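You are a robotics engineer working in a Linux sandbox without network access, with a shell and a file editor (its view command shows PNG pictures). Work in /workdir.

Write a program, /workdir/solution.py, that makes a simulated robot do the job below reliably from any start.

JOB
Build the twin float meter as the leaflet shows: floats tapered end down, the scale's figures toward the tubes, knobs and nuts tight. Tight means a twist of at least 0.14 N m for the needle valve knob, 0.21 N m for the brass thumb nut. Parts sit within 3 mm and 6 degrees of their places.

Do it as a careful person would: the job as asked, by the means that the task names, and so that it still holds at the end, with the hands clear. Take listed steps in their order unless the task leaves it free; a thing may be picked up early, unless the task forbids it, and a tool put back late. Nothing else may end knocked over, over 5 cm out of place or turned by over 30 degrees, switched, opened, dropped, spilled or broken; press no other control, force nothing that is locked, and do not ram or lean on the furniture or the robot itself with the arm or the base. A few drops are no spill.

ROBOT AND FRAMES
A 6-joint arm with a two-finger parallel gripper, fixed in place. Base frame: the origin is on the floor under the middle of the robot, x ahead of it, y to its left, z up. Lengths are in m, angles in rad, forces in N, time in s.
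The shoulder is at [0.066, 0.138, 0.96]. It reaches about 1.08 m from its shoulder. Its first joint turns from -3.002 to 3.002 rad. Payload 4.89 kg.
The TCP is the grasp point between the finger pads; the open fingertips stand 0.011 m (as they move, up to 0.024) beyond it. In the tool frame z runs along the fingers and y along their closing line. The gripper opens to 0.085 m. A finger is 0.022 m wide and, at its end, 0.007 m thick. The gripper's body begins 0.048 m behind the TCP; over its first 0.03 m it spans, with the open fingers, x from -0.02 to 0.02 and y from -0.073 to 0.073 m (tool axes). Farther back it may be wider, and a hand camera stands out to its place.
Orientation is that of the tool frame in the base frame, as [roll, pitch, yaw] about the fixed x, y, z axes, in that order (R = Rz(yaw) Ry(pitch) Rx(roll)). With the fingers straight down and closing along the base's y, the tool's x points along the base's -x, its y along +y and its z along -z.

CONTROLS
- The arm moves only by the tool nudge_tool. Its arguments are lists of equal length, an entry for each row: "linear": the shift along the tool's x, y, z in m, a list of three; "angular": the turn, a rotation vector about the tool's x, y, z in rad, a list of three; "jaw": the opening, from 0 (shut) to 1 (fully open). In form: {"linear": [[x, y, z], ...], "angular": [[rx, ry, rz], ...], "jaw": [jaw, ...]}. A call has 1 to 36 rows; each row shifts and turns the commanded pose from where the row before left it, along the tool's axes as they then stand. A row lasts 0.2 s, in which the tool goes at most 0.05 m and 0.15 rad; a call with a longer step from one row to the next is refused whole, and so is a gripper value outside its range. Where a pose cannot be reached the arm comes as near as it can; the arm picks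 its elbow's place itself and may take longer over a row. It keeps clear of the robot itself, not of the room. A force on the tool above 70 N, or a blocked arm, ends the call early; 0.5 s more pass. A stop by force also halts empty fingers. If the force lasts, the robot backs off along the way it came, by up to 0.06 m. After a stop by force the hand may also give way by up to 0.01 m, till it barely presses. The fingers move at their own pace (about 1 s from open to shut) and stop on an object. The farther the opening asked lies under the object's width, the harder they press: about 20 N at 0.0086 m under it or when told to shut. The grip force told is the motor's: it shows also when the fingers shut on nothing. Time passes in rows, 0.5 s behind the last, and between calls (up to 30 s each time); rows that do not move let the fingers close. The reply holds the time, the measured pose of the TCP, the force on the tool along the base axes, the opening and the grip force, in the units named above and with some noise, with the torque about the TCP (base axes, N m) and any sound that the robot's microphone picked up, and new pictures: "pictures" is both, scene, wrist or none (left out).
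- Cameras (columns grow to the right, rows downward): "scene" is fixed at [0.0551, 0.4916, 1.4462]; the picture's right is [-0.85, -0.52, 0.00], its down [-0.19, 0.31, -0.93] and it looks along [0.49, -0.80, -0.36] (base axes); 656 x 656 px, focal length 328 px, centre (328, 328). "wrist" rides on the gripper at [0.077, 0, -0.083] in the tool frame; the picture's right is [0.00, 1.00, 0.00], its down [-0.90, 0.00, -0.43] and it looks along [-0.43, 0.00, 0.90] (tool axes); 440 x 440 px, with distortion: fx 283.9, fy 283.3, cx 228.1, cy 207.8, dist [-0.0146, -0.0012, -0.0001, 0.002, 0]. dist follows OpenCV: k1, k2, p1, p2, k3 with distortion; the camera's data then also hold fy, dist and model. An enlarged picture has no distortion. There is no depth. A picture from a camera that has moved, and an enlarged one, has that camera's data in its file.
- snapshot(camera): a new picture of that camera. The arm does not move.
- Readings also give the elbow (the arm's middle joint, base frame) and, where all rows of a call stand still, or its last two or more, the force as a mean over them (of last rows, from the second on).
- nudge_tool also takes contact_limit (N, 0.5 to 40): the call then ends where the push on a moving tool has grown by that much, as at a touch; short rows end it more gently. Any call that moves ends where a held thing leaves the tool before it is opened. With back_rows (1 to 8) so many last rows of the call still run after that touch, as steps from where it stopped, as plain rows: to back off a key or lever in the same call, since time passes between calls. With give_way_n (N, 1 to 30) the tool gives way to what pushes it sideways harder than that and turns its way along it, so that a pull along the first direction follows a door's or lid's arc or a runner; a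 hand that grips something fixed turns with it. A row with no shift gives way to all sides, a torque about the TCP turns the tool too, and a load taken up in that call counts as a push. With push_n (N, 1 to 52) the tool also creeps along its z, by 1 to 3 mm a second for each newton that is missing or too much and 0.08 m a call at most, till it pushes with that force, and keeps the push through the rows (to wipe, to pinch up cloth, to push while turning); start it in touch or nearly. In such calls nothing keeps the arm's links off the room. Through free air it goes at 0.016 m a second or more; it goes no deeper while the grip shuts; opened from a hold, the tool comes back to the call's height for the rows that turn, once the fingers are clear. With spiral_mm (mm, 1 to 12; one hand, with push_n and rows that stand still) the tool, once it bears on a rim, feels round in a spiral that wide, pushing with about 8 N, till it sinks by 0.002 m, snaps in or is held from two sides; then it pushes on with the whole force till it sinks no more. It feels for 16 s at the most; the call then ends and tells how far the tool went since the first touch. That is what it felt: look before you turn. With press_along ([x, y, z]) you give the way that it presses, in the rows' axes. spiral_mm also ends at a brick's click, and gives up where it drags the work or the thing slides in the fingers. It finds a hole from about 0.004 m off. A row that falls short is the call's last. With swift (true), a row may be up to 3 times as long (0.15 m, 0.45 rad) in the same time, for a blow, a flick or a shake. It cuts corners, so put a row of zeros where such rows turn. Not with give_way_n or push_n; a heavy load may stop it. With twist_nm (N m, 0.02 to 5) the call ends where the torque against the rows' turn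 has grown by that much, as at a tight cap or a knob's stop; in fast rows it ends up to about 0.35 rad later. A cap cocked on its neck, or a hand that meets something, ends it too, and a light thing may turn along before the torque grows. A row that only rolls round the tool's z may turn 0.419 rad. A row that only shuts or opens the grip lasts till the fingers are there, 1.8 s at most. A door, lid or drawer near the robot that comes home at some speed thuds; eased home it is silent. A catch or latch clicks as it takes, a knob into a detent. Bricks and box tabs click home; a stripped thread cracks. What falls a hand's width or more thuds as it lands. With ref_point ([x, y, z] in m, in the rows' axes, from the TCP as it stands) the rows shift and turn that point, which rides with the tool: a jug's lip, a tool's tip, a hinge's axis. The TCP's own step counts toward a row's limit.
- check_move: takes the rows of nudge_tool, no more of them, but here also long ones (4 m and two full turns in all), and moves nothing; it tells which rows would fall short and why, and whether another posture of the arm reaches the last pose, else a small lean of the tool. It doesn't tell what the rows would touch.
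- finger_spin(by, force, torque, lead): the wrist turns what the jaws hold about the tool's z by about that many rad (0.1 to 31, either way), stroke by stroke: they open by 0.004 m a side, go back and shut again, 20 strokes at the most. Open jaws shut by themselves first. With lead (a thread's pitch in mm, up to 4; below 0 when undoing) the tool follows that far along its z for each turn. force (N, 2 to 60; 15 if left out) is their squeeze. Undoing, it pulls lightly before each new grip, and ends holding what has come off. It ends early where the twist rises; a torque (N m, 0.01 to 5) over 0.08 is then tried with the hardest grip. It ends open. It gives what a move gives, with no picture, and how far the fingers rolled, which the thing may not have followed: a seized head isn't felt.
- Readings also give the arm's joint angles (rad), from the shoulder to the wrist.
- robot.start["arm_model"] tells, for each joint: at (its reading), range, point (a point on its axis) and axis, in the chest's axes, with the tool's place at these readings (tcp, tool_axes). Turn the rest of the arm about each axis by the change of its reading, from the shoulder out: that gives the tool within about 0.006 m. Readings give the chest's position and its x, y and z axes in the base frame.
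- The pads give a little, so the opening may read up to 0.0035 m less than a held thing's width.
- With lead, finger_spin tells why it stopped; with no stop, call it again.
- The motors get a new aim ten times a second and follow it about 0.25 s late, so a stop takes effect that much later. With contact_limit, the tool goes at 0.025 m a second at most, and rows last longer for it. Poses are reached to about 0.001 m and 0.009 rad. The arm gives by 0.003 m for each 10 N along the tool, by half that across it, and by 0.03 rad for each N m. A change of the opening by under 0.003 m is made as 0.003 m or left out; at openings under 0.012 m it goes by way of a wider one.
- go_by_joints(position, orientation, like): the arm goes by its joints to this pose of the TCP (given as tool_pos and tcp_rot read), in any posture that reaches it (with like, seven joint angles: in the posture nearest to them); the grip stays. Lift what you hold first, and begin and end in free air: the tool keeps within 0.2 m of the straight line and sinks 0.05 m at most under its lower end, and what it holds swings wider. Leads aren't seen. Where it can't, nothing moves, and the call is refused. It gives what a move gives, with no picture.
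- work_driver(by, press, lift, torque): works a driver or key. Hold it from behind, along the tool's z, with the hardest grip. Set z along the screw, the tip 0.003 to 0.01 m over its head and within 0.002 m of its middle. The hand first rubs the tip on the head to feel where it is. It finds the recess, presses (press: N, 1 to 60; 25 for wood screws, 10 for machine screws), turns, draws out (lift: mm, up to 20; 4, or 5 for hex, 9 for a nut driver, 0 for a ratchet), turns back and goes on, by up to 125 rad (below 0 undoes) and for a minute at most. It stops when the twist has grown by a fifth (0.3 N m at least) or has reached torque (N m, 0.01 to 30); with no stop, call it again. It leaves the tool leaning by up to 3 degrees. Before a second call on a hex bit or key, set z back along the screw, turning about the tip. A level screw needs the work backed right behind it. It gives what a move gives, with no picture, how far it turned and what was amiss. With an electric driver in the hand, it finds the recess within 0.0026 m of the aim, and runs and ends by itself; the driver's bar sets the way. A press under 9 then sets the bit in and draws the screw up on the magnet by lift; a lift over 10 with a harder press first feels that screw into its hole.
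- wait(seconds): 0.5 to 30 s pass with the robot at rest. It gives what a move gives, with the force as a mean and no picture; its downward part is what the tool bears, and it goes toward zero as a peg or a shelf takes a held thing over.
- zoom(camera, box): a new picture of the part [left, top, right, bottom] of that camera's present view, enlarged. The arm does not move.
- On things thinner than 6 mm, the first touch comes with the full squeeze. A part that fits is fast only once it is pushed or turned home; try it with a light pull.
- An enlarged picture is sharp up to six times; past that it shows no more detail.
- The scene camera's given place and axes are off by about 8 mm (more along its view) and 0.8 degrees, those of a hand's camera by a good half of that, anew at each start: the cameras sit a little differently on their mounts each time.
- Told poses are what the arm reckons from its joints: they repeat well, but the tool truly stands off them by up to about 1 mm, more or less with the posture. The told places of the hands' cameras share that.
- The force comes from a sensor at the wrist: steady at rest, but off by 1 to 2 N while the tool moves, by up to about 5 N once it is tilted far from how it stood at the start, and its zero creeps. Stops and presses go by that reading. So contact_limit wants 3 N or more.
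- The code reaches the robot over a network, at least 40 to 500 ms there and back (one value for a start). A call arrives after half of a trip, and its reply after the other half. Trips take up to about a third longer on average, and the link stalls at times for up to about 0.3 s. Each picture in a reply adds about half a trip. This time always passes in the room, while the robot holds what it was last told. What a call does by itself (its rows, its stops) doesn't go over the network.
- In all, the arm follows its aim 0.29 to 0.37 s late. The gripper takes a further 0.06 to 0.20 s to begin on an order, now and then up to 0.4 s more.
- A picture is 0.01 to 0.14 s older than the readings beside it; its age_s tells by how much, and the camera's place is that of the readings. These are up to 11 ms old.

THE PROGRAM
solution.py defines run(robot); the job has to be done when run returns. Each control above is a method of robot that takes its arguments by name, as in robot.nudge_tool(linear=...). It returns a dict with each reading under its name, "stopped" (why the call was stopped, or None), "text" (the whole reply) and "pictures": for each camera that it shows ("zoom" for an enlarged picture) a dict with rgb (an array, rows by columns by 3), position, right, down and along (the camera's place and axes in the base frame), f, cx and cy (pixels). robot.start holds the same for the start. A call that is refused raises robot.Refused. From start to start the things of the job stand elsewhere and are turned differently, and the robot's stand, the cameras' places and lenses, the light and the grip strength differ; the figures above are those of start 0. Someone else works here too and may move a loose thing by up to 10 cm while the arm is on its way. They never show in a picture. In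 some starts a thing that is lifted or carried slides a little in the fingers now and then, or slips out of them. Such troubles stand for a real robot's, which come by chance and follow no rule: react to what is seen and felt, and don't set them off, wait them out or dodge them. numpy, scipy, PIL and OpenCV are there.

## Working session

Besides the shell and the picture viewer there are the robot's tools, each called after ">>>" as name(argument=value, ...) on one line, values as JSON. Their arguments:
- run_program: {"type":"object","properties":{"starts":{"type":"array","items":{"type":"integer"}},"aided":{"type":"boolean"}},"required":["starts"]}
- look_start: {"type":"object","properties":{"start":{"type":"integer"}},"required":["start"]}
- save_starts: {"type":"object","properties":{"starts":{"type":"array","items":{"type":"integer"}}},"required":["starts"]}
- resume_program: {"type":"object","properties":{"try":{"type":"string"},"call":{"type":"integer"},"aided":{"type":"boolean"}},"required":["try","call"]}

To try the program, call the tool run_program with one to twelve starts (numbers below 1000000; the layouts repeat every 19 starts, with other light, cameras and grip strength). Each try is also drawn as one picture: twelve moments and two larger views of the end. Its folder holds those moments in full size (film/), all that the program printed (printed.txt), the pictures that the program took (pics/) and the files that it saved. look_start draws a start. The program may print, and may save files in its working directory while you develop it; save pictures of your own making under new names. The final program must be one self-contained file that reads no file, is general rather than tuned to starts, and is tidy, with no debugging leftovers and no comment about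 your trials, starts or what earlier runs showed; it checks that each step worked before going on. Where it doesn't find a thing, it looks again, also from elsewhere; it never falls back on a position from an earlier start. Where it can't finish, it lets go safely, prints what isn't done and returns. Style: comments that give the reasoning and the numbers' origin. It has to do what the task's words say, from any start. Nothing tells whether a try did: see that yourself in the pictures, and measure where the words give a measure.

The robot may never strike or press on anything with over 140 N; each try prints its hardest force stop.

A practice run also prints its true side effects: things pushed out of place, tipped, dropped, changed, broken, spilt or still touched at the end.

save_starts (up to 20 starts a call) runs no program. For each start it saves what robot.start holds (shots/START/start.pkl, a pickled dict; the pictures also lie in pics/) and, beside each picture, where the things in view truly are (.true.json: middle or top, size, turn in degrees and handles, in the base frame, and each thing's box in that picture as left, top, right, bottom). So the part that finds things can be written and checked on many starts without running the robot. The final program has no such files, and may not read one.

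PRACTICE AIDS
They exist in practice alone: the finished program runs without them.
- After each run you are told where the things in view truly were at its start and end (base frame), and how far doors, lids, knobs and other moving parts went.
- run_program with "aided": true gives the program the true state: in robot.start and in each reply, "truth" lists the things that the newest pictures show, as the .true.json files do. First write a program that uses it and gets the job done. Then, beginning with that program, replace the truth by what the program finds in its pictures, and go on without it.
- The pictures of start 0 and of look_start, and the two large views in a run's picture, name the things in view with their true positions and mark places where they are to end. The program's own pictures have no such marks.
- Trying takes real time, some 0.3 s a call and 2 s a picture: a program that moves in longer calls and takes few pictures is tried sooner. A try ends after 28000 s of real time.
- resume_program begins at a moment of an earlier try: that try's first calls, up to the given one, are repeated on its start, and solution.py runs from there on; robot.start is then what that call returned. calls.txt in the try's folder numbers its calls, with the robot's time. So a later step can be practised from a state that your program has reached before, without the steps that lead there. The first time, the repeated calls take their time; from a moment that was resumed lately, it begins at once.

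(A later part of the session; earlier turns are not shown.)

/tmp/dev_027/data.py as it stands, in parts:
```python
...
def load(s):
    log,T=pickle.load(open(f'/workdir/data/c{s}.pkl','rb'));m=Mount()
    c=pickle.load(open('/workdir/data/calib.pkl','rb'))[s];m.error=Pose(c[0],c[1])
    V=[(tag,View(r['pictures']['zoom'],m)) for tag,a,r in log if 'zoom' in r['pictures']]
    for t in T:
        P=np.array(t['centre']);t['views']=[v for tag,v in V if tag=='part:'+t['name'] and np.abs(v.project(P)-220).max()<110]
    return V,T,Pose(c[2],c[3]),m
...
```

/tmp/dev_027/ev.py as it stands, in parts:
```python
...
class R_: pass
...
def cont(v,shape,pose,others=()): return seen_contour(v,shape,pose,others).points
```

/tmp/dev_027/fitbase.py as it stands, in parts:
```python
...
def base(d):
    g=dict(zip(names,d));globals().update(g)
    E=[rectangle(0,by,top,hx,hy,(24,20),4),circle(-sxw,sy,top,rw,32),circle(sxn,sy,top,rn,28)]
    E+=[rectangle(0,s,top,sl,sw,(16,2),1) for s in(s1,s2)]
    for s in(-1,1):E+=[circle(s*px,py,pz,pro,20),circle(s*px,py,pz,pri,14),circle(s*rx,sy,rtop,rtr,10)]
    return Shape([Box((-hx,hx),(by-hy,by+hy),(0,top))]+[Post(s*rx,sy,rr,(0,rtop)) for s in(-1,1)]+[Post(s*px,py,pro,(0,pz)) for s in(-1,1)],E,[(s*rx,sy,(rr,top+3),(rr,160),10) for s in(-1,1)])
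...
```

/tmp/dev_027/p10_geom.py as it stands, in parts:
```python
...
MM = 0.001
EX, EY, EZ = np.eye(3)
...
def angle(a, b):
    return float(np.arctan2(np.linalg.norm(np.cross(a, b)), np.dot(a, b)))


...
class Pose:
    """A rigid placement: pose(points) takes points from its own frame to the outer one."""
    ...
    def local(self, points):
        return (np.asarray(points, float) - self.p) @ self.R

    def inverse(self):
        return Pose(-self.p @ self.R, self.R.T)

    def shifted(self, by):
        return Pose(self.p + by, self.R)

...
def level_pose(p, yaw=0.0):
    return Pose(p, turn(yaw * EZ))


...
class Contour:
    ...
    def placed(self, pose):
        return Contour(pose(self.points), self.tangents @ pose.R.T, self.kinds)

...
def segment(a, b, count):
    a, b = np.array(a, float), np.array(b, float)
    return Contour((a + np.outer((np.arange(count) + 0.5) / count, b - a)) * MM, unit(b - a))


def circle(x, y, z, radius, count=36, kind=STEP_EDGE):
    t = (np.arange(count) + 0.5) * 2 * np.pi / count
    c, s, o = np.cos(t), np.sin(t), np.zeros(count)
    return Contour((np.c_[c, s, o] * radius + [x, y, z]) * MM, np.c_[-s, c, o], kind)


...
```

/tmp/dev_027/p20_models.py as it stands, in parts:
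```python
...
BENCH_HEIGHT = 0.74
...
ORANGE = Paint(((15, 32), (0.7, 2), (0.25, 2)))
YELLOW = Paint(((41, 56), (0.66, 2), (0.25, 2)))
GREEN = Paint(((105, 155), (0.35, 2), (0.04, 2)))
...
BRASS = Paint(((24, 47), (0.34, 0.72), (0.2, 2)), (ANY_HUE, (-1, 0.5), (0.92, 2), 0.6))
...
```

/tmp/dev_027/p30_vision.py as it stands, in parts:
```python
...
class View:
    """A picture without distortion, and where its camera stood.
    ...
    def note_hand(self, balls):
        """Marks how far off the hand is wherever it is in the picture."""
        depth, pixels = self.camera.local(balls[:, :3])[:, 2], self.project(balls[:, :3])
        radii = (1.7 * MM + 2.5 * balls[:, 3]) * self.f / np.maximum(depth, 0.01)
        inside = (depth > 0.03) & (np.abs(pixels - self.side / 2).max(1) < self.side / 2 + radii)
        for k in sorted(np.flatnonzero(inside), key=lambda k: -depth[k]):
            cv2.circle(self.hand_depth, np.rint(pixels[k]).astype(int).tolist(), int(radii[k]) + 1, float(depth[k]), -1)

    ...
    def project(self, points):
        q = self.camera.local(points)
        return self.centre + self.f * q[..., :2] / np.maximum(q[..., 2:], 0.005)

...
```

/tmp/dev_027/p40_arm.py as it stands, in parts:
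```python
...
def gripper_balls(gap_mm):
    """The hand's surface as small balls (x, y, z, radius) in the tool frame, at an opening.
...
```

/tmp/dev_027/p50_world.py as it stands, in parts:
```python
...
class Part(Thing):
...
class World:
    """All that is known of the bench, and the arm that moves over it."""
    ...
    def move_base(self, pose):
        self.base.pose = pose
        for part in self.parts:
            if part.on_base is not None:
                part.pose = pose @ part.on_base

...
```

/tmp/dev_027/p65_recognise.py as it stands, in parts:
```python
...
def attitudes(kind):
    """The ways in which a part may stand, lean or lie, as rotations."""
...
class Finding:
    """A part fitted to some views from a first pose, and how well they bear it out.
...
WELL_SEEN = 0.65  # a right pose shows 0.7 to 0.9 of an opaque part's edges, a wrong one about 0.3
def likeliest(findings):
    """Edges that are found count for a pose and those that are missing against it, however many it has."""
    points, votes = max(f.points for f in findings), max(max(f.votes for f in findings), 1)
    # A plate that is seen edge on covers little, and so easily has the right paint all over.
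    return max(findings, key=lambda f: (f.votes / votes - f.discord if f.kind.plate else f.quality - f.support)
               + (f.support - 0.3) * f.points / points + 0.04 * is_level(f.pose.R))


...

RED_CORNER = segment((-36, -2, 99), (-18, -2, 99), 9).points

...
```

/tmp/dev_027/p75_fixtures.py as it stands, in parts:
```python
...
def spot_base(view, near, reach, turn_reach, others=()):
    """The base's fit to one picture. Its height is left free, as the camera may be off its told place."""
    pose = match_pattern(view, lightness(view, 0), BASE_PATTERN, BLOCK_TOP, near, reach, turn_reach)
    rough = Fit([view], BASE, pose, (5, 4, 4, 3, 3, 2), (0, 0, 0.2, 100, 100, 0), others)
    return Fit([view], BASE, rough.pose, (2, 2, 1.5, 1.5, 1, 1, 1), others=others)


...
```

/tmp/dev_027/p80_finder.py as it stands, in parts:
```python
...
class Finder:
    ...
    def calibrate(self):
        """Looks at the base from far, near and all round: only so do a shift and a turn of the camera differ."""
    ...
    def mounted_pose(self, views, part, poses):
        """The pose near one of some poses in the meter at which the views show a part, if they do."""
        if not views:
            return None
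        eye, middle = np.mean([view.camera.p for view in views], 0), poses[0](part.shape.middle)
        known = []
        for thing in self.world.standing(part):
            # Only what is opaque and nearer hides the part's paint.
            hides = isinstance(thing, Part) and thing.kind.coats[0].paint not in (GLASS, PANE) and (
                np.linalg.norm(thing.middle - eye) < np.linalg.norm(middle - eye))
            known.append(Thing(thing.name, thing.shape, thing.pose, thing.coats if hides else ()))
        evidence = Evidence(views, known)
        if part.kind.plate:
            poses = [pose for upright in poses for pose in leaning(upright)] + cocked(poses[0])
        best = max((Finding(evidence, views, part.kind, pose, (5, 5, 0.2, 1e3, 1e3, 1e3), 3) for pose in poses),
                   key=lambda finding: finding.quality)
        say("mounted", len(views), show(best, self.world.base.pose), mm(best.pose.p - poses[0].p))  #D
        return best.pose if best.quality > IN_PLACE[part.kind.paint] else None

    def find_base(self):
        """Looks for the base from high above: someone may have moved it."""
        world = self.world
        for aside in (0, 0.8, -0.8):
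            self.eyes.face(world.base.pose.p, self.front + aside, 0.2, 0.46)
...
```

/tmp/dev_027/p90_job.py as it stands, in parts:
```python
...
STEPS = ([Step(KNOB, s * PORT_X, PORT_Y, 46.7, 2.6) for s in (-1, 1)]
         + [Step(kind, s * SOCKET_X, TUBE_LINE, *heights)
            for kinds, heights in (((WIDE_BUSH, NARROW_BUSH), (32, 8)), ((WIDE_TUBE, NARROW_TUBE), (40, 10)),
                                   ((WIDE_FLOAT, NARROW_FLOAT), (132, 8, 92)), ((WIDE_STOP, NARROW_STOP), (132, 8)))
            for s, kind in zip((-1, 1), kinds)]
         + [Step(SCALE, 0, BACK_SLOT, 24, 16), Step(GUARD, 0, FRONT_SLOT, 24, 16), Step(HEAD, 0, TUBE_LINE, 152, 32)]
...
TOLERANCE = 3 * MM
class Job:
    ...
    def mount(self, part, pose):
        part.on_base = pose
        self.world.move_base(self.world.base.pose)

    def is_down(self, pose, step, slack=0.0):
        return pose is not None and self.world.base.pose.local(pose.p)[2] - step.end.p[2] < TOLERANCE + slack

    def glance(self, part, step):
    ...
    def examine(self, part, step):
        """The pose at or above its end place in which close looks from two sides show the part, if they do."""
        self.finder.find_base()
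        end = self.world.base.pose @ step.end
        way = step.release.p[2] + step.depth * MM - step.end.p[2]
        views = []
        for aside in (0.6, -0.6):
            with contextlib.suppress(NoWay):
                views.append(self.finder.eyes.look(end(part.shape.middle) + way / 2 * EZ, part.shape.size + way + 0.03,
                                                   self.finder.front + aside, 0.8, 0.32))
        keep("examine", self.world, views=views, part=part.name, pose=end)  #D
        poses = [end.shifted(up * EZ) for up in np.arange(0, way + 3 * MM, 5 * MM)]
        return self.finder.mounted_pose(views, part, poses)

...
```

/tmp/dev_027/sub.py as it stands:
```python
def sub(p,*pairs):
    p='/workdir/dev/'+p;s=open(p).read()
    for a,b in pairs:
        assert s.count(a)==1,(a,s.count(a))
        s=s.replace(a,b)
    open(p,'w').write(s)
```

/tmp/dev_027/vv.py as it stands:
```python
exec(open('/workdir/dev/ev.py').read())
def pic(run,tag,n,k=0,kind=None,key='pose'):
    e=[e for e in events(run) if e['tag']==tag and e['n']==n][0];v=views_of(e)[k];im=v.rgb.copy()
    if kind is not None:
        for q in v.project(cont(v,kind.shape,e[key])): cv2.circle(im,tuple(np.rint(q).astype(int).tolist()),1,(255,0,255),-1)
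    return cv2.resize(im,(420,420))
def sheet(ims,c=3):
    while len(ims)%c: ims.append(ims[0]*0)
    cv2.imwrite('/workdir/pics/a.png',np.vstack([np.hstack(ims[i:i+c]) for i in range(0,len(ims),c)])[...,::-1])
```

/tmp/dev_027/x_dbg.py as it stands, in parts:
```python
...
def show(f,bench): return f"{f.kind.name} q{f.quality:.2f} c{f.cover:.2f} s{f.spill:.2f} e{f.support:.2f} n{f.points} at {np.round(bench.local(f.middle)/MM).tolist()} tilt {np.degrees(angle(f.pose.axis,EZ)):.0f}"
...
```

```bash
cd /workdir; sed -n 110,215p dev/p30_vision.py; sed -n 108,216p dev/p50_world.py; sed -n 15,66p dev/p20_models.py; sed -n 165,222p dev/p20_models.py
```

```text
    """For each point of a contour, the picture's edge that lies across it within reach (m)."""

    def __init__(self, view, contour, reach):
        self.view, self.points = view, contour.points
        pixels = view.project(contour.points)
        along = unit(view.project(contour.points + 1e-4 * contour.tangents) - pixels)
        self.normals = np.c_[-along[:, 1], along[:, 0]]
        self.scale = view.scale(contour.points.mean(0))
        span = max(reach * self.scale, 2.0)
        steps = np.arange(-int(span) - 3, int(span) + 4)
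        across = pixels[:, None] + steps[:, None] * self.normals[:, None]
        tone = sum(view.sample(view.tone, across + s * along[:, None]) for s in (-2, 0, 2)) / 3
        step = np.linalg.norm(tone[:, 3:-1] - tone[:, 1:-3], axis=2) / 2
        grey = tone.mean(2)
        line = (np.minimum(grey[:, :-4], grey[:, 4:]) - grey[:, 2:-2]) / 1.5
        response = np.where((contour.kinds == DARK_LINE)[:, None], line, step)
        left, middle, right = response[:, :-2], response[:, 1:-1], response[:, 2:]
        offsets = steps[3:-3]
        peak = (middle >= left) & (middle > right) & (middle > FAINT)
        merit = peak * np.maximum(middle, 0) ** 0.5 * np.exp(-(offsets / span) ** 2)
        rows, best = np.arange(len(pixels)), merit.argmax(1)
        a, b, c = left[rows, best], middle[rows, best], right[rows, best]
        found = merit[rows, best] > 0
        self.offsets = found * (offsets[best] + np.clip(0.5 * (a - c) / np.minimum(a - 2 * b + c, -1e-9), -1, 1))
        self.strength = found * np.clip(b / (4 * FAINT), 0, 1)

    def weights(self, spread):
        """Weights that fade for edges farther off than the spread (m)."""
        return self.strength / (1 + (self.offsets / max(spread * self.scale, 0.6)) ** 2) ** 2

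    def slopes(self, about):
        """How each offset (m) shrinks with a shift and a turn of the contour about a point."""
        camera = self.view.camera
        q = camera.local(self.points)
        n = self.normals
        push = np.c_[n, -(n * q[:, :2]).sum(1) / q[:, 2]] @ camera.R.T * (self.view.f / self.scale / q[:, 2:])
        return np.c_[push, np.cross(self.points - about, push)]


class Fit:
    """Moves a pose till the shape's contour lies on the pictures' edges.

    `reaches` (mm) narrow from round to round; before them, each picture is searched as far as
    `search` (mm) for where the contour fits as a whole. `stiffness` ties the shifts and turns
    along `axes` to the first pose, each worth so many edge points (turns as if on a 10 mm
    arm). Told places are off by up to 1 mm with the posture, so each view keeps a small shift of
    its own, in `slack`. `support` is the share of the contour that lies on edges.
    """
    LEVER = np.array([1, 1, 1, 0.01, 0.01, 0.01]) ** 2
    SLACK_STIFFNESS = 3.0

    def __init__(self, views, shape, pose, reaches, stiffness=(0, 0, 0, 0, 0, 0), others=(), search=0, axes=np.eye(3)):
        self.views, self.shape, self.others, self.first = views, shape, others, pose
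        self.pose, self.slack, self.support, self.points = pose, np.zeros((len(views), 3)), 0.0, 0
        both = np.kron(np.eye(2), axes)
        self.ties = np.eye(6 + 3 * len(views)) * (self.SLACK_STIFFNESS if len(views) > 1 else 1e4)
        self.ties[:6, :6] = both * (stiffness * self.LEVER) @ both.T
        if search:
            self.slack += [self.search(view, search * MM) for view in views]
        for reach in reaches:
            self.step(reach * MM)

    def search(self, view, reach):
        contour, middle = seen_contour(view, self.shape, self.pose, self.others), self.pose(self.shape.middle)
        if len(contour.points) < 6:
            return np.zeros(3)
        span = int(min(reach * view.scale(middle), 80)) + 1
        pixels = view.project(contour.points)
        along = view.project(contour.points + 1e-4 * contour.tangents) - pixels
        sectors = np.rint(np.arctan2(along[:, 0], -along[:, 1]) / np.pi * view.SECTORS).astype(int) % view.SECTORS
        maps, total = np.pad(view.edge_maps, [(0, 0), (0, 0), (span, span), (span, span)]), 0.0
        for kind, sector, (column, row) in zip(contour.kinds, sectors, np.rint(pixels).astype(int)):
            total = total + maps[kind, sector, row:row + 2 * span + 1, column:column + 2 * span + 1].astype(np.float32)
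        # Of two places that fit alike, the nearer wins.
        away = np.indices(total.shape)[::-1] - span
        best = (total * (1 - 0.15 * (away ** 2).sum(0) / span ** 2)).argmax()
        return view.camera.R[:, :2] @ away.reshape(2, -1)[:, best] / view.scale(middle)

    def step(self, reach):
        middle, count = self.pose(self.shape.middle), len(self.views)
        gone = np.r_[middle - self.first(self.shape.middle), turn_vector(self.pose.R @ self.first.R.T),
                     self.slack.ravel()]
        normal, pull = self.ties + 0.1 * np.diag(np.r_[self.LEVER, np.ones(3 * count)]), -self.ties @ gone
        supports = [[0.0]]
        for k, view in enumerate(self.views):
            contour = seen_contour(view, self.shape, self.pose.shifted(self.slack[k]), self.others)
            if len(contour.points) >= 6:
                match = Match(view, contour, reach)
                weights, slopes = match.weights(reach / 2), match.slopes(middle + self.slack[k])
                slopes = np.c_[slopes, np.kron(np.eye(count)[k], slopes[:, :3])]
                normal += slopes.T @ (slopes * weights[:, None])
                pull += slopes.T @ (weights * match.offsets / match.scale)
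                supports.append(match.weights(0.35 * MM))
        step = np.linalg.solve(normal, pull)
        self.pose = self.pose.turned(step[3:6], middle).shifted(step[:3])
        self.slack = self.slack + step[6:].reshape(-1, 3)
        supports = np.concatenate(supports)
        self.support, self.points = float(supports.mean()), len(supports)


class Plan:
    """A square grid over a level plane, on which pictures are redrawn as if seen from above."""

    def __init__(self, middle, half, cell):
        self.cell, self.corner = cell, np.asarray(middle[:2]) - half
        count = round(2 * half / cell)


class World:
    """All that is known of the bench, and the arm that moves over it."""

    def __init__(self, robot):
        self.robot, self.arm = robot, Arm(robot)
        self.bench_height = BENCH_HEIGHT
        self.base = Thing("meter base", BASE, None, BASE_COATS)
        self.things, self.parts, self.holders = [], [], []
        self.held, self.in_hand = None, None
        self.attitude = np.eye(3)  # in which the present part was last seen
        self.failed = []  # poses of the tool at which the present part couldn't be taken

    def standing(self, *but):
        return [t for t in [self.base] + self.things + self.parts
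                if t.pose is not None and t is not self.held and t not in but]

    def move_base(self, pose):
        self.base.pose = pose
        for part in self.parts:
            if part.on_base is not None:
                part.pose = pose @ part.on_base

    def obstacles(self, *but):
        return Obstacles(self.standing(*but), self.bench_height)

    def floor(self, point):
        """The height of the broad, level surface at or under a point."""
        tops = [thing.pose.p[2] + solid.high[2] for thing in self.standing() if thing.shape.opaque
                for solid in thing.shape.solids if isinstance(solid, Box) and min((solid.high - solid.low)[:2]) > 0.1
                and solid.distance(np.r_[thing.pose.local(point)[:2], solid.high[2]]) <= 0]
        return max([self.bench_height] + [top for top in tops if top < point[2] + 3 * MM])

    def moving_balls(self):
        balls = gripper_balls(round(self.arm.gap / MM))
        return balls if self.held is None else np.r_[balls, placed(self.held.balls(), self.in_hand)]

    def clearance(self, pose, balls, obstacles):
        """Of the hand and the arm at a pose of the tool; below zero also where it is out of reach."""
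        posture = self.arm.linkage.solve(pose)
        return -1.0 if posture is None else obstacles.clearance(np.r_[placed(balls, pose), posture[1]])

    def climb(self, pose, height, balls):
        """Corner poses from a pose up to a height. Near the mast the arm swings away from it. Where the
        reach ends, the hand leans toward the robot about its lowest point, and then is drawn toward it."""
        linkage = self.arm.linkage
        line = [pose.shifted(up * EZ) for up in np.linspace(0, max(height - pose.p[2], 0), 25)]
        straight = next((p for p in line[::-1] if linkage.solve(p) is not None), pose)
        top, inward = line[-1], unit((linkage.root - pose.p) * [1, 1, 0])
        away = max(linkage.MAST[1]) + 0.05 - linkage.wrist(top.p, top.axis)[1]
        if away > 0:
            top = top.turned(away * EZ, linkage.root)
        foot = min(top(balls[::5, :3]), key=lambda point: point[2])
        for k in range(24):
            if linkage.solve(top) is not None:
                break
            moved = top.turned(0.05 * np.cross(EZ, inward), foot) if k < 6 else top.shifted(0.015 * inward)
            top = linkage.rolled(moved.p, moved.axis, linkage.roll(top))
        return [pose, straight, top]

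    def route(self, goal, balls):
        """Corner poses of the lowest clear way to the goal: those up and across, and those down again.

        Nothing on the bench overhangs, so straight up and down are clear wherever their ends are.
        """
        start, way = self.arm.aim, self.arm.linkage.way
        obstacles = self.obstacles()
        for height in np.arange(min(start.p[2], goal.p[2]), max(start.p[2], goal.p[2]) + 0.3, 0.025):
            up, down = self.climb(start, height, balls), self.climb(goal, height, balls)
            legs = [(up[2], down[2], 15 * MM)] + [(a, b, np.clip(self.clearance(a, balls, obstacles) / 2, 0, 15 * MM))
                                                  for _, a, b in (up, down) if a is not b]
            if all(self.clearance(pose, balls, obstacles) > room
                   for a, b, room in legs for pose in way(a, b, 0.02, 0.12) + [a] * (a is up[2])):
                return up + down[2:], down[::-1]
        raise NoWay("no clear way for the arm")

    def travel(self, goal, gap=None):
        """Goes to a pose by a clear way; on top of it the fingers take on a new opening, if one is given."""
        if self.held is not None:
            # The part may have slid in the fingers, so it comes down slowly and stops at a touch.
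            across, down = self.route(goal, self.moving_balls())
            self.pass_through(across)
            self.pass_through(down, contact_limit=8)
        elif gap is None or abs(gap - self.arm.gap) < 1.5 * MM:
            across, down = self.route(goal, self.moving_balls())
            self.pass_through(across + down[1:])
        else:
            across, down = self.route(goal, np.r_[self.moving_balls(), gripper_balls(round(gap / MM))])
            self.pass_through(across)
            self.arm.set_gap(gap)
            self.pass_through(down)

    def withdraw(self, height):
        """Lifts the hand till its lowest point is a height above the bench."""
        pose, balls = self.arm.aim, self.moving_balls()
        lift = self.bench_height + height - pose(balls[:, :3])[:, 2].min()
        if lift > 0:
            with contextlib.suppress(NoWay):
                self.travel(self.climb(pose, pose.p[2] + lift, balls)[-1])

    def pass_through(self, corners, **options):
        poses = []
        for a, b in zip(corners, corners[1:]):
            if np.linalg.norm(b.p - a.p) > 0.1 * MM or not np.allclose(a.R, b.R, atol=1e-3):
                # The arm follows late and cuts corners, so it stands a row at each.
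                poses += self.arm.linkage.way(a, b, 0.04, 0.14) + [b]
        if poses and not self.arm.follow(poses, rest=1, **options):
            raise Trouble(f"the arm was stopped on its way: {self.arm.stopped}")
    [Box((-90, 90), (-68, 68), (0, 14)), Box((-66, 66), (-60, 44), (0, BLOCK_TOP)),
     Box((-88, 88), (-18, -2), (14, 36))]
    + [Post(s * ROD_X, TUBE_LINE, 4, (BLOCK_TOP, ROD_TOP)) for s in (-1, 1)]
    + [Post(s * PORT_X, PORT_Y, 8, (BLOCK_TOP, PORT_TOP)) for s in (-1, 1)],
    [rectangle(0, -8, BLOCK_TOP + 0.2, 66, 52, (24, 20), 4),
     circle(-SOCKET_X, TUBE_LINE, BLOCK_TOP + 0.2, 17, 32), circle(SOCKET_X, TUBE_LINE, BLOCK_TOP + 0.2, 14, 28)]
    + [rectangle(0, y, BLOCK_TOP + 0.2, 40.3, 2.3, (16, 2), 1) for y in (FRONT_SLOT, BACK_SLOT)]
    + [circle(s * PORT_X, PORT_Y, PORT_TOP + 0.3, r, n) for s in (-1, 1) for r, n in ((7.9, 20), (4.3, 14))]
    + [circle(s * ROD_X, TUBE_LINE, ROD_TOP, 3, 10) for s in (-1, 1)],
    [(s * ROD_X, TUBE_LINE, (4, BLOCK_TOP + 3), (4, 160), 10) for s in (-1, 1)])


def bush_shape(r):
    return turned_shape([(0, 0), (r - 1.2, 0), (r, 1.2), (r, 18), (r - 1.9, 18), (r - 3.1, 16.8), (r - 3.1, 8), (0, 8)],
                        [circle(0, 0, 8, 1.4, 8)])


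def stop_shape(r):
    return turned_shape([(0, 0), (r - 6.3, 0), (r - 4.8, 1.5), (r - 4.8, 8), (r - 1, 8), (r, 9), (r, 19),
                         (r - 1, 20), (0, 20)])


def float_shape(r, foot):
    return turned_shape([(0, 0), (foot, 0), (r, 6), (r, 19), (r, 22.5), (r - 0.4, 23), (0, 23)])


KNOB_SHAPE = turned_shape([(0, 0), (1, 0), (3, 3.6), (3, 8.5), (5.8, 8.5), (5.8, 16.5), (12, 16.5), (13, 17.4),
                           (13, 28.7), (11.9, 30), (0, 30)])
NUT_SHAPE = turned_shape([(4.3, 0), (8, 0), (8, 5), (13.2, 5), (14, 5.8), (14, 14), (13.2, 15), (4.3, 15)])


def tube_shape(r):
    """Clear glass: it hides nothing of itself and is known by its five dark rings."""
    rings = [circle(0, 0, z, r, 36, DARK_LINE) for z in (20, 35, 50, 65, 80)]
    ends = [circle(0, 0, z, r, 20) for z in (0, 100)]
    return Shape([Lathe([(r - 3, 0), (r, 0), (r, 100), (r - 3, 100)])], rings + ends,
                 [(0, 0, (r, 0), (r, 100), 12)], opaque=[])


def plate_shape(half, opaque, marks):
    """A plate 80 x 104 with its face toward -y; marks are edges on that face as (x, z, x, z)."""
    edges = [rectangle(0, 0, z, 40, half, (16, 2), 0.7) for z in (0, 104)]
    edges += [segment((s * 40, y, 1), (s * 40, y, 103), 12) for s in (-1, 1) for y in (-half, half)]
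    edges += [segment((a, -half, b), (c, -half, d), int(2 + np.hypot(c - a, d - b) / 5)) for a, b, c, d in marks]
    return Shape([Box((-40, 40), (-half, half), (0, 104))], edges, opaque=[Box((-40, 40), (-half, half), opaque)])


# The plates are 4 mm thick, less where their edges are rounded. Both edges of the clear guard's foot show.
SCALE_SHAPE = plate_shape(1.6, (0, 104), [(s * 17, 94, s * 38, 94) for s in (-1, 1)]
                          + [(s * 15.7, 95, s * 15.7, 102) for s in (-1, 1)])
GUARD_SHAPE = plate_shape(1.85, (16, 104), [(-39, 94.3, 39, 94.3)])
HEAD_SHAPE = Shape([Box((-66, 66), (-17, 17), (0, 16))],

ROUND = np.radians(np.arange(0, 360, 10))
ACROSS, ENDWISE = np.radians([0, 180]), np.radians([90, 270])


class Kind:
    """A sort of part. The pads may bear on it across `width`, between the heights of `band` (mm),
    with the tool's x at one of the azimuths round the part's axis. The last coat without a
    `beyond` is the one by which it is looked for. `mirrored` parts may go in either end up."""

    def __init__(self, name, shape, coats, width, band, azimuths=ROUND, mirrored=False):
        self.name, self.shape, self.coats, self.mirrored = name, shape, coats, mirrored
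        self.azimuths, self.turned, self.plate = azimuths, azimuths is ROUND, azimuths is ENDWISE
        self.width, self.band = width * MM, np.array(band) * MM
        self.paint = [coat.paint for coat in coats if coat.beyond is None][-1]
        self.hull = np.concatenate([coat.points for coat in coats])


def bush_kind(name, r):
    return Kind(name, bush_shape(r), [Coat(GREEN, hoops((r - 1.2, 0), (r, 1.2), (r, 18)))], 2 * r, (1.2, 18))


def tube_kind(name, r):
    return Kind(name, tube_shape(r), [Coat(GLASS, hoops((r, 0), (r, 100)))], 2 * r, (60, 100), mirrored=True)


def float_kind(name, r, foot, paint):
    cap = hoops((r, 19), (r, 23))
    coats = [Coat(SILVER, cap), Coat(paint, hoops((foot, 0), (r, 6), (r, 19))), Coat(SILVER, cap, (EZ, 19))]
    return Kind(name, float_shape(r, foot), coats, 2 * r, (6, 22.5))


def stop_kind(name, r):
    coats = [Coat(ORANGE, hoops((r - 6.3, 0), (r - 4.8, 1.5), (r - 4.8, 8))), Coat(ORANGE, hoops((r, 8.5), (r, 19.5)))]
    return Kind(name, stop_shape(r), coats, 2 * r, (9, 19))


STEM = hoops((5.8, 8.5), (5.8, 16.5))
KNOB = Kind("needle valve knob", KNOB_SHAPE,
            [Coat(SILVER, hoops((1, 0), (3, 3.6), (3, 8.5))), Coat(BRASS, STEM),
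             Coat(YELLOW, hoops((13, 17), (13, 29.5))), Coat(BRASS, STEM, (-EZ, -16.5))], 26, (17.4, 28.7))
WIDE_BUSH, NARROW_BUSH = bush_kind("wide tube bush", 16.5), bush_kind("narrow tube bush", 13.5)
WIDE_TUBE, NARROW_TUBE = tube_kind("wide sight tube", 13), tube_kind("narrow sight tube", 10)
WIDE_FLOAT, NARROW_FLOAT = float_kind("wide float", 9, 6, RED), float_kind("narrow float", 6.25, 4, BLACK)
WIDE_STOP, NARROW_STOP = stop_kind("wide float stop", 14.5), stop_kind("narrow float stop", 11.5)
# The plates are held by their edges: at their slots a finger on a face would meet the stops.
# Their small marks are surer signs than their faces, so they are given as much weight.
SCALE = Kind("scale plate", SCALE_SHAPE,
             [Coat(WHITE, block((-40, 40), (-2, 2), (0, 104))),
              Coat(RED, block((-38, -16), (-2, -2), (95, 103)), (-EY, 2), 35),
              Coat(BLACK, block((16, 38), (-2, -2), (95, 103)), (-EY, 2), 35)], 80, (10, 104), ENDWISE)
GUARD = Kind("splash guard", GUARD_SHAPE,
             [Coat(PANE, block((-40, 40), (-2, 2), (0, 94))),
              Coat(BLUE, block((-40, 40), (-2, 2), (94, 104)), weight=10)], 80, (10, 104), ENDWISE)
HEAD = Kind("head block", HEAD_SHAPE, [Coat(BLUE, block((-66, 66), (-17, 17), (0, 16)))], 34, (0, 16), ACROSS, True)
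NUT = Kind("brass thumb nut", NUT_SHAPE,
           [Coat(BRASS, hoops((8, 0), (8, 5))), Coat(BRASS, hoops((14, 5.4), (14, 14.6))),
            Coat(BLACK, hoops((4.3, 15)), (EZ, 15)), Coat(BLACK, hoops((4.3, 0)), (-EZ, 0))], 28, (5.8, 14))
```

>>> save_starts(starts=[1033])

```text
shots/1033: start.pkl, pics/000_scene.true.json, pics/000_wrist.true.json
```

```bash
cd /workdir; cat dev/lib.py; cat dev/p75_fixtures.py | sed -n 28,102p; cat dev/x_dbg.py; cat dev/x_layout.py
```

```text
import glob,pickle,sys,time
for _p in sorted(glob.glob('/workdir/dev/p[0-9][0-9]_*.py')): exec(compile(open(_p).read(),_p,'exec'))
exec(open('/workdir/dev/x_dbg.py').read())
exec(open('/workdir/dev/data.py').read())
KINDS={s.kind.name:s.kind for s in STEPS}
def say(*a): print(*a)
def keep(*a,**k): pass
    middle, (wide, deep), degrees = cv2.minAreaRect(bench_outline([View(picture, Mount())]))
    back = np.radians(degrees + 90 * (wide > deep))
    back += np.pi * (heading(back)[:2] @ middle < 0)
    return level_pose((*middle, BENCH_HEIGHT), back - np.pi / 2)


# Seen from above: the base is a light block with two dark slots on a dark plate, a tray a light
# square on the dark bench, and the leaflet's foot a light bar with the bench before it.
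BASE_PATTERN = [(-80, 80, -68, 58, -1), (-66, 66, -60, 44, 1)] + [
    (-40, 40, y - 2.5, y + 2.5, -3) for y in (FRONT_SLOT, BACK_SLOT)]
TRAY_PATTERN = [(-145, 145, -150, 150, -1), (-125, 125, -130, 130, 1), (-105, 105, -110, 110, 0)]
LEAFLET_PATTERN = [(-235, 235, -20, 25, -1), (-210, 210, 0, 25, 1)]
LEVEL = (0, 0, 1e3, 1e5, 1e5, 0)  # the stiffness for a thing that stands on a known floor


def match_pattern(view, light, pattern, height, near, reach, turn_reach):
    """The pose within reach (m, rad) of another at which a pattern fits a picture best."""
    size = np.abs([r[:4] for r in pattern]).max() * MM
    plan = Plan(near.p, reach + 1.2 * size, (reach + size) / 100)
    yaws = near.yaw + np.arange(-turn_reach, turn_reach + 0.01, plan.cell / size)
    _, x, y, yaw = plan.find(plan.draw(view, light, BENCH_HEIGHT + height * MM, 0.3), pattern, yaws)
    return level_pose((x, y, BENCH_HEIGHT), yaw)


def spot_base(view, near, reach, turn_reach, others=()):
    """The base's fit to one picture. Its height is left free, as the camera may be off its told place."""
    pose = match_pattern(view, lightness(view, 0), BASE_PATTERN, BLOCK_TOP, near, reach, turn_reach)
    rough = Fit([view], BASE, pose, (5, 4, 4, 3, 3, 2), (0, 0, 0.2, 100, 100, 0), others)
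    return Fit([view], BASE, rough.pose, (2, 2, 1.5, 1.5, 1, 1, 1), others=others)


def calibrate(mount, fits):
    """Finds the camera's error on its mount that makes all fits of the base agree; gives the base's pose."""
    seen = []
    for fit in fits:
        points = seen_contour(fit.views[0], BASE, fit.pose).points
        seen.append((fit.views[0], fit.pose.local(points), fit.views[0].project(points)))

    def misses(x):
        mount.error = Pose(x[:3], turn(x[3:6]))
        base = level_pose((x[6], x[7], BENCH_HEIGHT), x[8])
        return np.concatenate([(view.project(base(points)) - pixels).ravel() for view, points, pixels in seen])

    best = least_squares(misses, np.r_[np.zeros(6), fits[0].pose.p[:2], fits[0].pose.yaw], x_scale=0.01).x
    misses(best)
    return level_pose((best[6], best[7], BENCH_HEIGHT), best[8])


def spot_leaflet(view, base):
    return match_pattern(view, lightness(view, 0.5), LEAFLET_PATTERN, 0, base @ Pose((0, 0.15, 0)), 0.15, 0.3)


def spot_trays(overview, views, base):
    """The trays to both sides of the base; their holders tell which is which."""
    fits = []
    for side in (-1, 1):
        pose = match_pattern(overview, lightness(overview, 0.3), TRAY_PATTERN, TRAY_RIM,
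                             base @ Pose((side * 0.27, -0.05, 0)), 0.1, 0.6)
        near = [view for view in views if view.shows(pose(box_corners(TUBE_TRAY))).any()]
        fits.append([Fit(near, shape, pose, (8, 6, 4, 3, 2, 1.5, 1.5), LEVEL) for shape in (TUBE_TRAY, FRAME_TRAY)])
    (left_tube, left_frame), (right_tube, right_frame) = fits
    return max((left_tube, right_frame), (right_tube, left_frame), key=lambda pair: pair[0].support + pair[1].support)


def balance(mount, views, trays):
    """Sets the camera's gains and vividness so that the trays and the bench take on their true colours."""
    floor = np.array(list(itertools.product(range(-110, 111, 10), range(-110, 111, 10), [TRAY_FLOOR]))) * MM
    floors = np.concatenate([tray.pose(floor) for tray in trays])
    # Parts cover only a small share of both, so the medians are theirs.
    beige = np.concatenate([view.sample(view.rgb, view.project(floors)[None])[0, view.shows(floors)] for view in views])
    blue = np.concatenate([view.rgb[bench_blue(view.rgb)][::9] for view in views])
    seen, true = np.log([np.median(beige, 0), np.median(blue, 0)]), np.log(FURNITURE)
    seen_tint, true_tint = (colours - colours.mean(1, keepdims=True) for colours in (seen, true))
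    mount.vividness = np.linalg.norm(true_tint[0] - true_tint[1]) / np.linalg.norm(seen_tint[0] - seen_tint[1])
    mount.gain = np.exp(true.mean() - seen.mean() + (true_tint / mount.vividness - seen_tint).mean(0))
import pickle, traceback, time
SPY=[None];CAP=[3600]
def say(*a):
    with open('log.txt','a') as f: print(f'{SPY[0].clock:6.0f} {SPY[0].n:4d}' if SPY[0] else '',*a,file=f)
def mm(v): return np.round(np.asarray(v)/MM,1).tolist()
def heard(arm): return [l for l in arm.reply['text'].split('\n') if 'heard' in l]
def show(f,bench): return f"{f.kind.name} q{f.quality:.2f} c{f.cover:.2f} s{f.spill:.2f} e{f.support:.2f} n{f.points} at {np.round(bench.local(f.middle)/MM).tolist()} tilt {np.degrees(angle(f.pose.axis,EZ)):.0f}"
def _pk(x): return ('pose',x.p,x.R) if isinstance(x,Pose) else x
def keep(tag,world,views=(),**k):
    d=dict(tag=tag,n=SPY[0].n,tool=_pk(world.arm.pose),gap=world.arm.gap,held=world.held and world.held.name,in_hand=_pk(world.in_hand),
      things=[(t.name,'tube' if t.shape is TUBE_TRAY else '',_pk(t.pose),getattr(t,'on_base',None) is not None) for t in [world.base]+world.things+world.parts if t.pose is not None],
      views=[(v.number,_pk(v.told),v.f,v.centre,_pk(v.tool),v.gap) for v in views],mount=views and (_pk(views[0].mount.error),views[0].mount.gain),**{a:_pk(b) for a,b in k.items()})
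    with open('events.pkl','ab') as f: pickle.dump(d,f)
class Spy:
    def __init__(s,robot):
        s.r=robot;s.start=robot.start;s.Refused=robot.Refused;s.T={};s.upd(robot.start);s.n=0;s.clock=0;SPY[0]=s
    def upd(s,r):
        for t in r.get('truth',[]) or []:
            for k in list(s.T):
                if k[0]==t['name'] and (np.linalg.norm(np.subtract(k[1],t['centre']))<0.02 or not any(w in k[0] for w in('knob','nut'))): del s.T[k]
            s.T[(t['name'],tuple(t['centre']))]=t
        s.last=r.get('truth') or []
    def __getattr__(s,n):
        def call(**k):
            if s.clock>CAP[0]: raise RuntimeError('time cap')
            r=getattr(s.r,n)(**k);s.n+=1;s.clock=r.get('clock') or s.clock
            if 'truth' in r: s.upd(r)
            h=[l for l in r['text'].split('\n') if 'heard' in l]
            if h: say('HEARD',h)
            if r.get('stopped') and 'contact_limit' not in k and 'twist_nm' not in k: say('STOPPED',r['stopped'])
            return r
        return call
_zoom=Eyes.zoom
def zoom(self,target,span):
    v=_zoom(self,target,span);v.number=SPY[0].n;v.tool=self.arm.pose;v.gap=self.arm.gap;return v
Eyes.zoom=zoom
_sort=Finder.sort_out
def sort_out(self,views):
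    keep('survey',self.world,views=views,bench=self.bench,outline=self.outline);_sort(self,views)
Finder.sort_out=sort_out
def report(job):
    T=list(SPY[0].T.values())
    for p in [job.world.base]+job.world.things+job.world.parts:
        if p.pose is None: say('MISSING',p.name);continue
        c=[t for t in T if p.name in t['name']]
        if c:
            t=min(c,key=lambda t:np.linalg.norm(t['centre']-p.middle));e=(p.middle-t['centre'])[:2 if not isinstance(p,Part) else 3]
            tl=np.degrees(angle(p.pose.axis,EZ))
            say('found',p.name,mm(e),round(tl),t['tilt'],'WRONG' if np.linalg.norm(e)>0.003 or abs(tl-t['tilt'])>9 else '')
def nut_truth(job):
    if not SPY[0].T: return
    job.finder.eyes.zoom(job.world.base.pose((0,0,0.15)),0.3)
    say('truth',[(t['name'].split()[-1],round(mm(job.world.base.pose.local(t['centre']))[0]),t['foot_top_z'],t['tilt'],t['yaw']) for t in SPY[0].last if any(w in t['name'] for w in('nut','head','stop'))])
def finale(job):
    w=job.world;say('DONE',len(job.fitted),'cpu',round(time.process_time()))
    if w.base.pose is not None and w.held is None:
        try:
            for az in (0.5,-0.5): v=job.finder.eyes.look(w.base.pose([0,0,0.1]),0.25,job.finder.front+az,0.9,0.4);keep('final',w,views=[v])
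        except Trouble as e: say(e)
        for t in SPY[0].last: say('end',t['name'],mm(w.base.pose.local(t['centre'])),t['foot_top_z'],t['tilt'])
_run=run
def run(robot):
    try: _run(robot)
    except Exception: say(traceback.format_exc());print(traceback.format_exc()[-600:])
SIG={0: [0.06, 0.49, 1.45, -0.04], 1: [0.22, 0.64, 1.45, -0.82], 2: [0.06, -0.5, 1.28, -0.85], 3: [0.23, -0.5, 1.44, -0.24], 4: [0.4, -0.5, 1.28, -0.79], 5: [0.4, 0.64, 1.29, -0.84], 6: [0.22, -0.65, 1.44, -1.0], 7: [0.4, 0.64, 1.45, -1.44], 8: [0.4, -0.65, 1.44, -1.09], 9: [0.22, -0.5, 1.44, -0.21], 10: [0.4, 0.49, 1.45, -0.81], 11: [0.22, -0.64, 1.28, -1.65], 12: [0.06, -0.65, 1.28, -0.69], 13: [0.4, 0.64, 1.28, -1.36], 14: [0.4, -0.65, 1.44, -0.46], 15: [0.4, -0.65, 1.28, -1.3], 16: [0.4, 0.64, 1.29, -1.06], 17: [0.23, 0.64, 1.29, -0.11], 18: [0.06, -0.65, 1.28, -0.93]}
def layout(robot):
    s=robot.start;v=np.r_[s['pictures']['scene']['position'],s['joint angles'][0]]
    return min(SIG,key=lambda n:np.abs(v-SIG[n]).sum())
```

```bash
cd /workdir; python3 - <<'E'
exec(open('/workdir/dev/sub.py').read())
sub('p65_recognise.py',("""RED_CORNER = segment(""",'''def tumbled(kind, pose):
    """The poses of a round part that has fallen any way up into its seat, or onto the seat's rim 8 mm higher."""
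    poses = [Pose(pose(kind.shape.middle) - R @ kind.shape.middle, R) for R in attitudes(kind)[1:]]
    return [p.shifted((pose.p[2] + up - p(kind.hull)[:, 2].min()) * EZ) for p in poses for up in (0, 8 * MM)]


RED_CORNER = segment('''))
sub('p80_finder.py',("""                   key=lambda finding: finding.quality)
        say("mounted",""","""                   key=lambda finding: finding.quality)
        if part.kind.paint in (YELLOW, GREEN, ORANGE, BRASS) and best.support < WELL_SEEN - 0.05:
            # A squat part covers much the same pixels whichever way up it is; only its edges tell.
            rival = likeliest([Finding(evidence, views, part.kind, pose, (0, 0, 0.2, 0, 0, 0), 4)
                               for pose in tumbled(part.kind, poses[0])])
            say("rival", show(rival, self.world.base.pose), "against", show(best, self.world.base.pose))  #D
            best = rival if rival.support > max(best.support + 0.15, 0.5) else best
        say("mounted","""))
sub('p90_job.py',("""        return pose is not None and self.world.base.pose.local(pose.p)[2] - step.end.p[2] < TOLERANCE + slack
""","""        return (pose is not None and angle(pose.axis, EZ) < 0.2
                and self.world.base.pose.local(pose.p)[2] - step.end.p[2] < TOLERANCE + slack)
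"""),
('''"""The pose at or above its end place in which close looks from two sides show the part, if they do."""''','''"""The pose in or on its seat in which close looks from two sides show the part, if they do."""'''))
E
cat > /tmp/b1.py <<'E'
exec(open('/workdir/dev/vv.py').read())
run='027_start1033';r=R_();r.start=pickle.load(open('/workdir/shots/1033/start.pkl','rb'));w=World(r);f=Finder(w);ey=f.eyes
def V(n,gap=85,name='zoom'):
    j=json.load(open(f'/workdir/runs/{run}/pics/{n:03d}_{name}.json'));j['rgb']=cv2.imread(f'/workdir/runs/{run}/pics/{n:03d}_{name}.png')[...,::-1].copy()
    j={k:(np.array(x) if isinstance(x,list) else x) for k,x in j.items()}
    v=View(j,ey.mount);W=ey.lens.told
    # tool pose: the zoom camera keeps the wrist camera's axes?
    v.tool=v.told@ey.seat.inverse();v.note_hand(placed(gripper_balls(gap),v.tool));return v
B=level_pose((0.562,-0.442,BENCH_HEIGHT),np.radians(-135))
fits=[spot_base(V(n),B,0.04,0.12) for n in (4,7,9,12,14)];print([round(x.support,2) for x in fits])
w.base.pose=calibrate(ey.mount,fits);print(w.base.pose.p,mm(ey.mount.error.p));f.bench=w.base.pose
for s in STEPS[:2]:
    p=Part(s.kind);p.on_base=s.end;w.parts.append(p)
w.move_base(w.base.pose)
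if __name__=='__main__':
  step=STEPS[2];part=Part(step.kind);w.parts.append(part);end=w.base.pose@step.end;ims=[]
  for ns in ((297,299),(313,315),(330,332),(347,349),(371,)):
    views=[V(n,85 if len(ns)>1 else 45) for n in ns];t=time.time()
    poses=[end.shifted(up*EZ) for up in np.arange(0,11*MM if len(ns)>1 else MM,5*MM)]
    P=f.mounted_pose(views,part,poses);print(ns,round(time.time()-t,1))
    for v in views:
        im=v.rgb.copy()
        for q in v.project(cont(v,part.shape,P)): cv2.circle(im,tuple(np.rint(q).astype(int).tolist()),2,(255,0,255),-1)
        ims.append(cv2.resize(im,(340,340)))
  sheet(ims,5)
E
OMP_NUM_THREADS=1 python3 /tmp/b1.py
```

```text
[0.76, 0.81, 0.78, 0.83, 0.81]
[ 0.56203738 -0.44131109  0.74      ] [-2.5, 0.4, 2.1]
rival wide tube bush q1.53 c0.97 s0.02 e0.58 n224 at [-23.0, 8.0, 49.0] tilt 90 against wide tube bush q0.94 c0.83 s0.06 e0.17 n378 at [-22.0, 8.0, 48.0] tilt 0
mounted 2 wide tube bush q1.53 c0.97 s0.02 e0.58 n224 at [-23.0, 8.0, 49.0] tilt 90 [5.3, 7.8, 16.9]
(297, 299) 4.4
rival wide tube bush q1.65 c0.97 s0.02 e0.71 n224 at [-22.0, 8.0, 49.0] tilt 90 against wide tube bush q0.99 c0.84 s0.04 e0.19 n378 at [-22.0, 8.0, 48.0] tilt 0
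mounted 2 wide tube bush q1.65 c0.97 s0.02 e0.71 n224 at [-22.0, 8.0, 49.0] tilt 90 [5.1, 7.9, 16.9]
(313, 315) 4.5
rival wide tube bush q1.60 c0.97 s0.04 e0.67 n196 at [-24.0, 8.0, 49.0] tilt 90 against wide tube bush q0.86 c0.79 s0.07 e0.14 n368 at [-22.0, 8.0, 48.0] tilt 0
mounted 2 wide tube bush q1.60 c0.97 s0.04 e0.67 n196 at [-24.0, 8.0, 49.0] tilt 90 [2.1, 10.1, 16.8]
(330, 332) 4.3
rival wide tube bush q1.45 c0.97 s0.05 e0.53 n281 at [-22.0, 8.0, 49.0] tilt 90 against wide tube bush q0.87 c0.79 s0.07 e0.16 n409 at [-22.0, 8.0, 50.0] tilt 0
mounted 2 wide tube bush q1.45 c0.97 s0.05 e0.53 n281 at [-22.0, 8.0, 49.0] tilt 90 [-0.4, -8.7, 17.3]
(347, 349) 4.5
rival wide tube bush q1.77 c0.98 s0.03 e0.82 n158 at [-22.0, 7.0, 49.0] tilt 86 against wide tube bush q0.66 c0.84 s0.36 e0.18 n139 at [-21.0, 8.0, 37.0] tilt 0
mounted 1 wide tube bush q1.77 c0.98 s0.03 e0.82 n158 at [-22.0, 7.0, 49.0] tilt 86 [8.2, -0.1, 15.9]
(371,) 2.2
```

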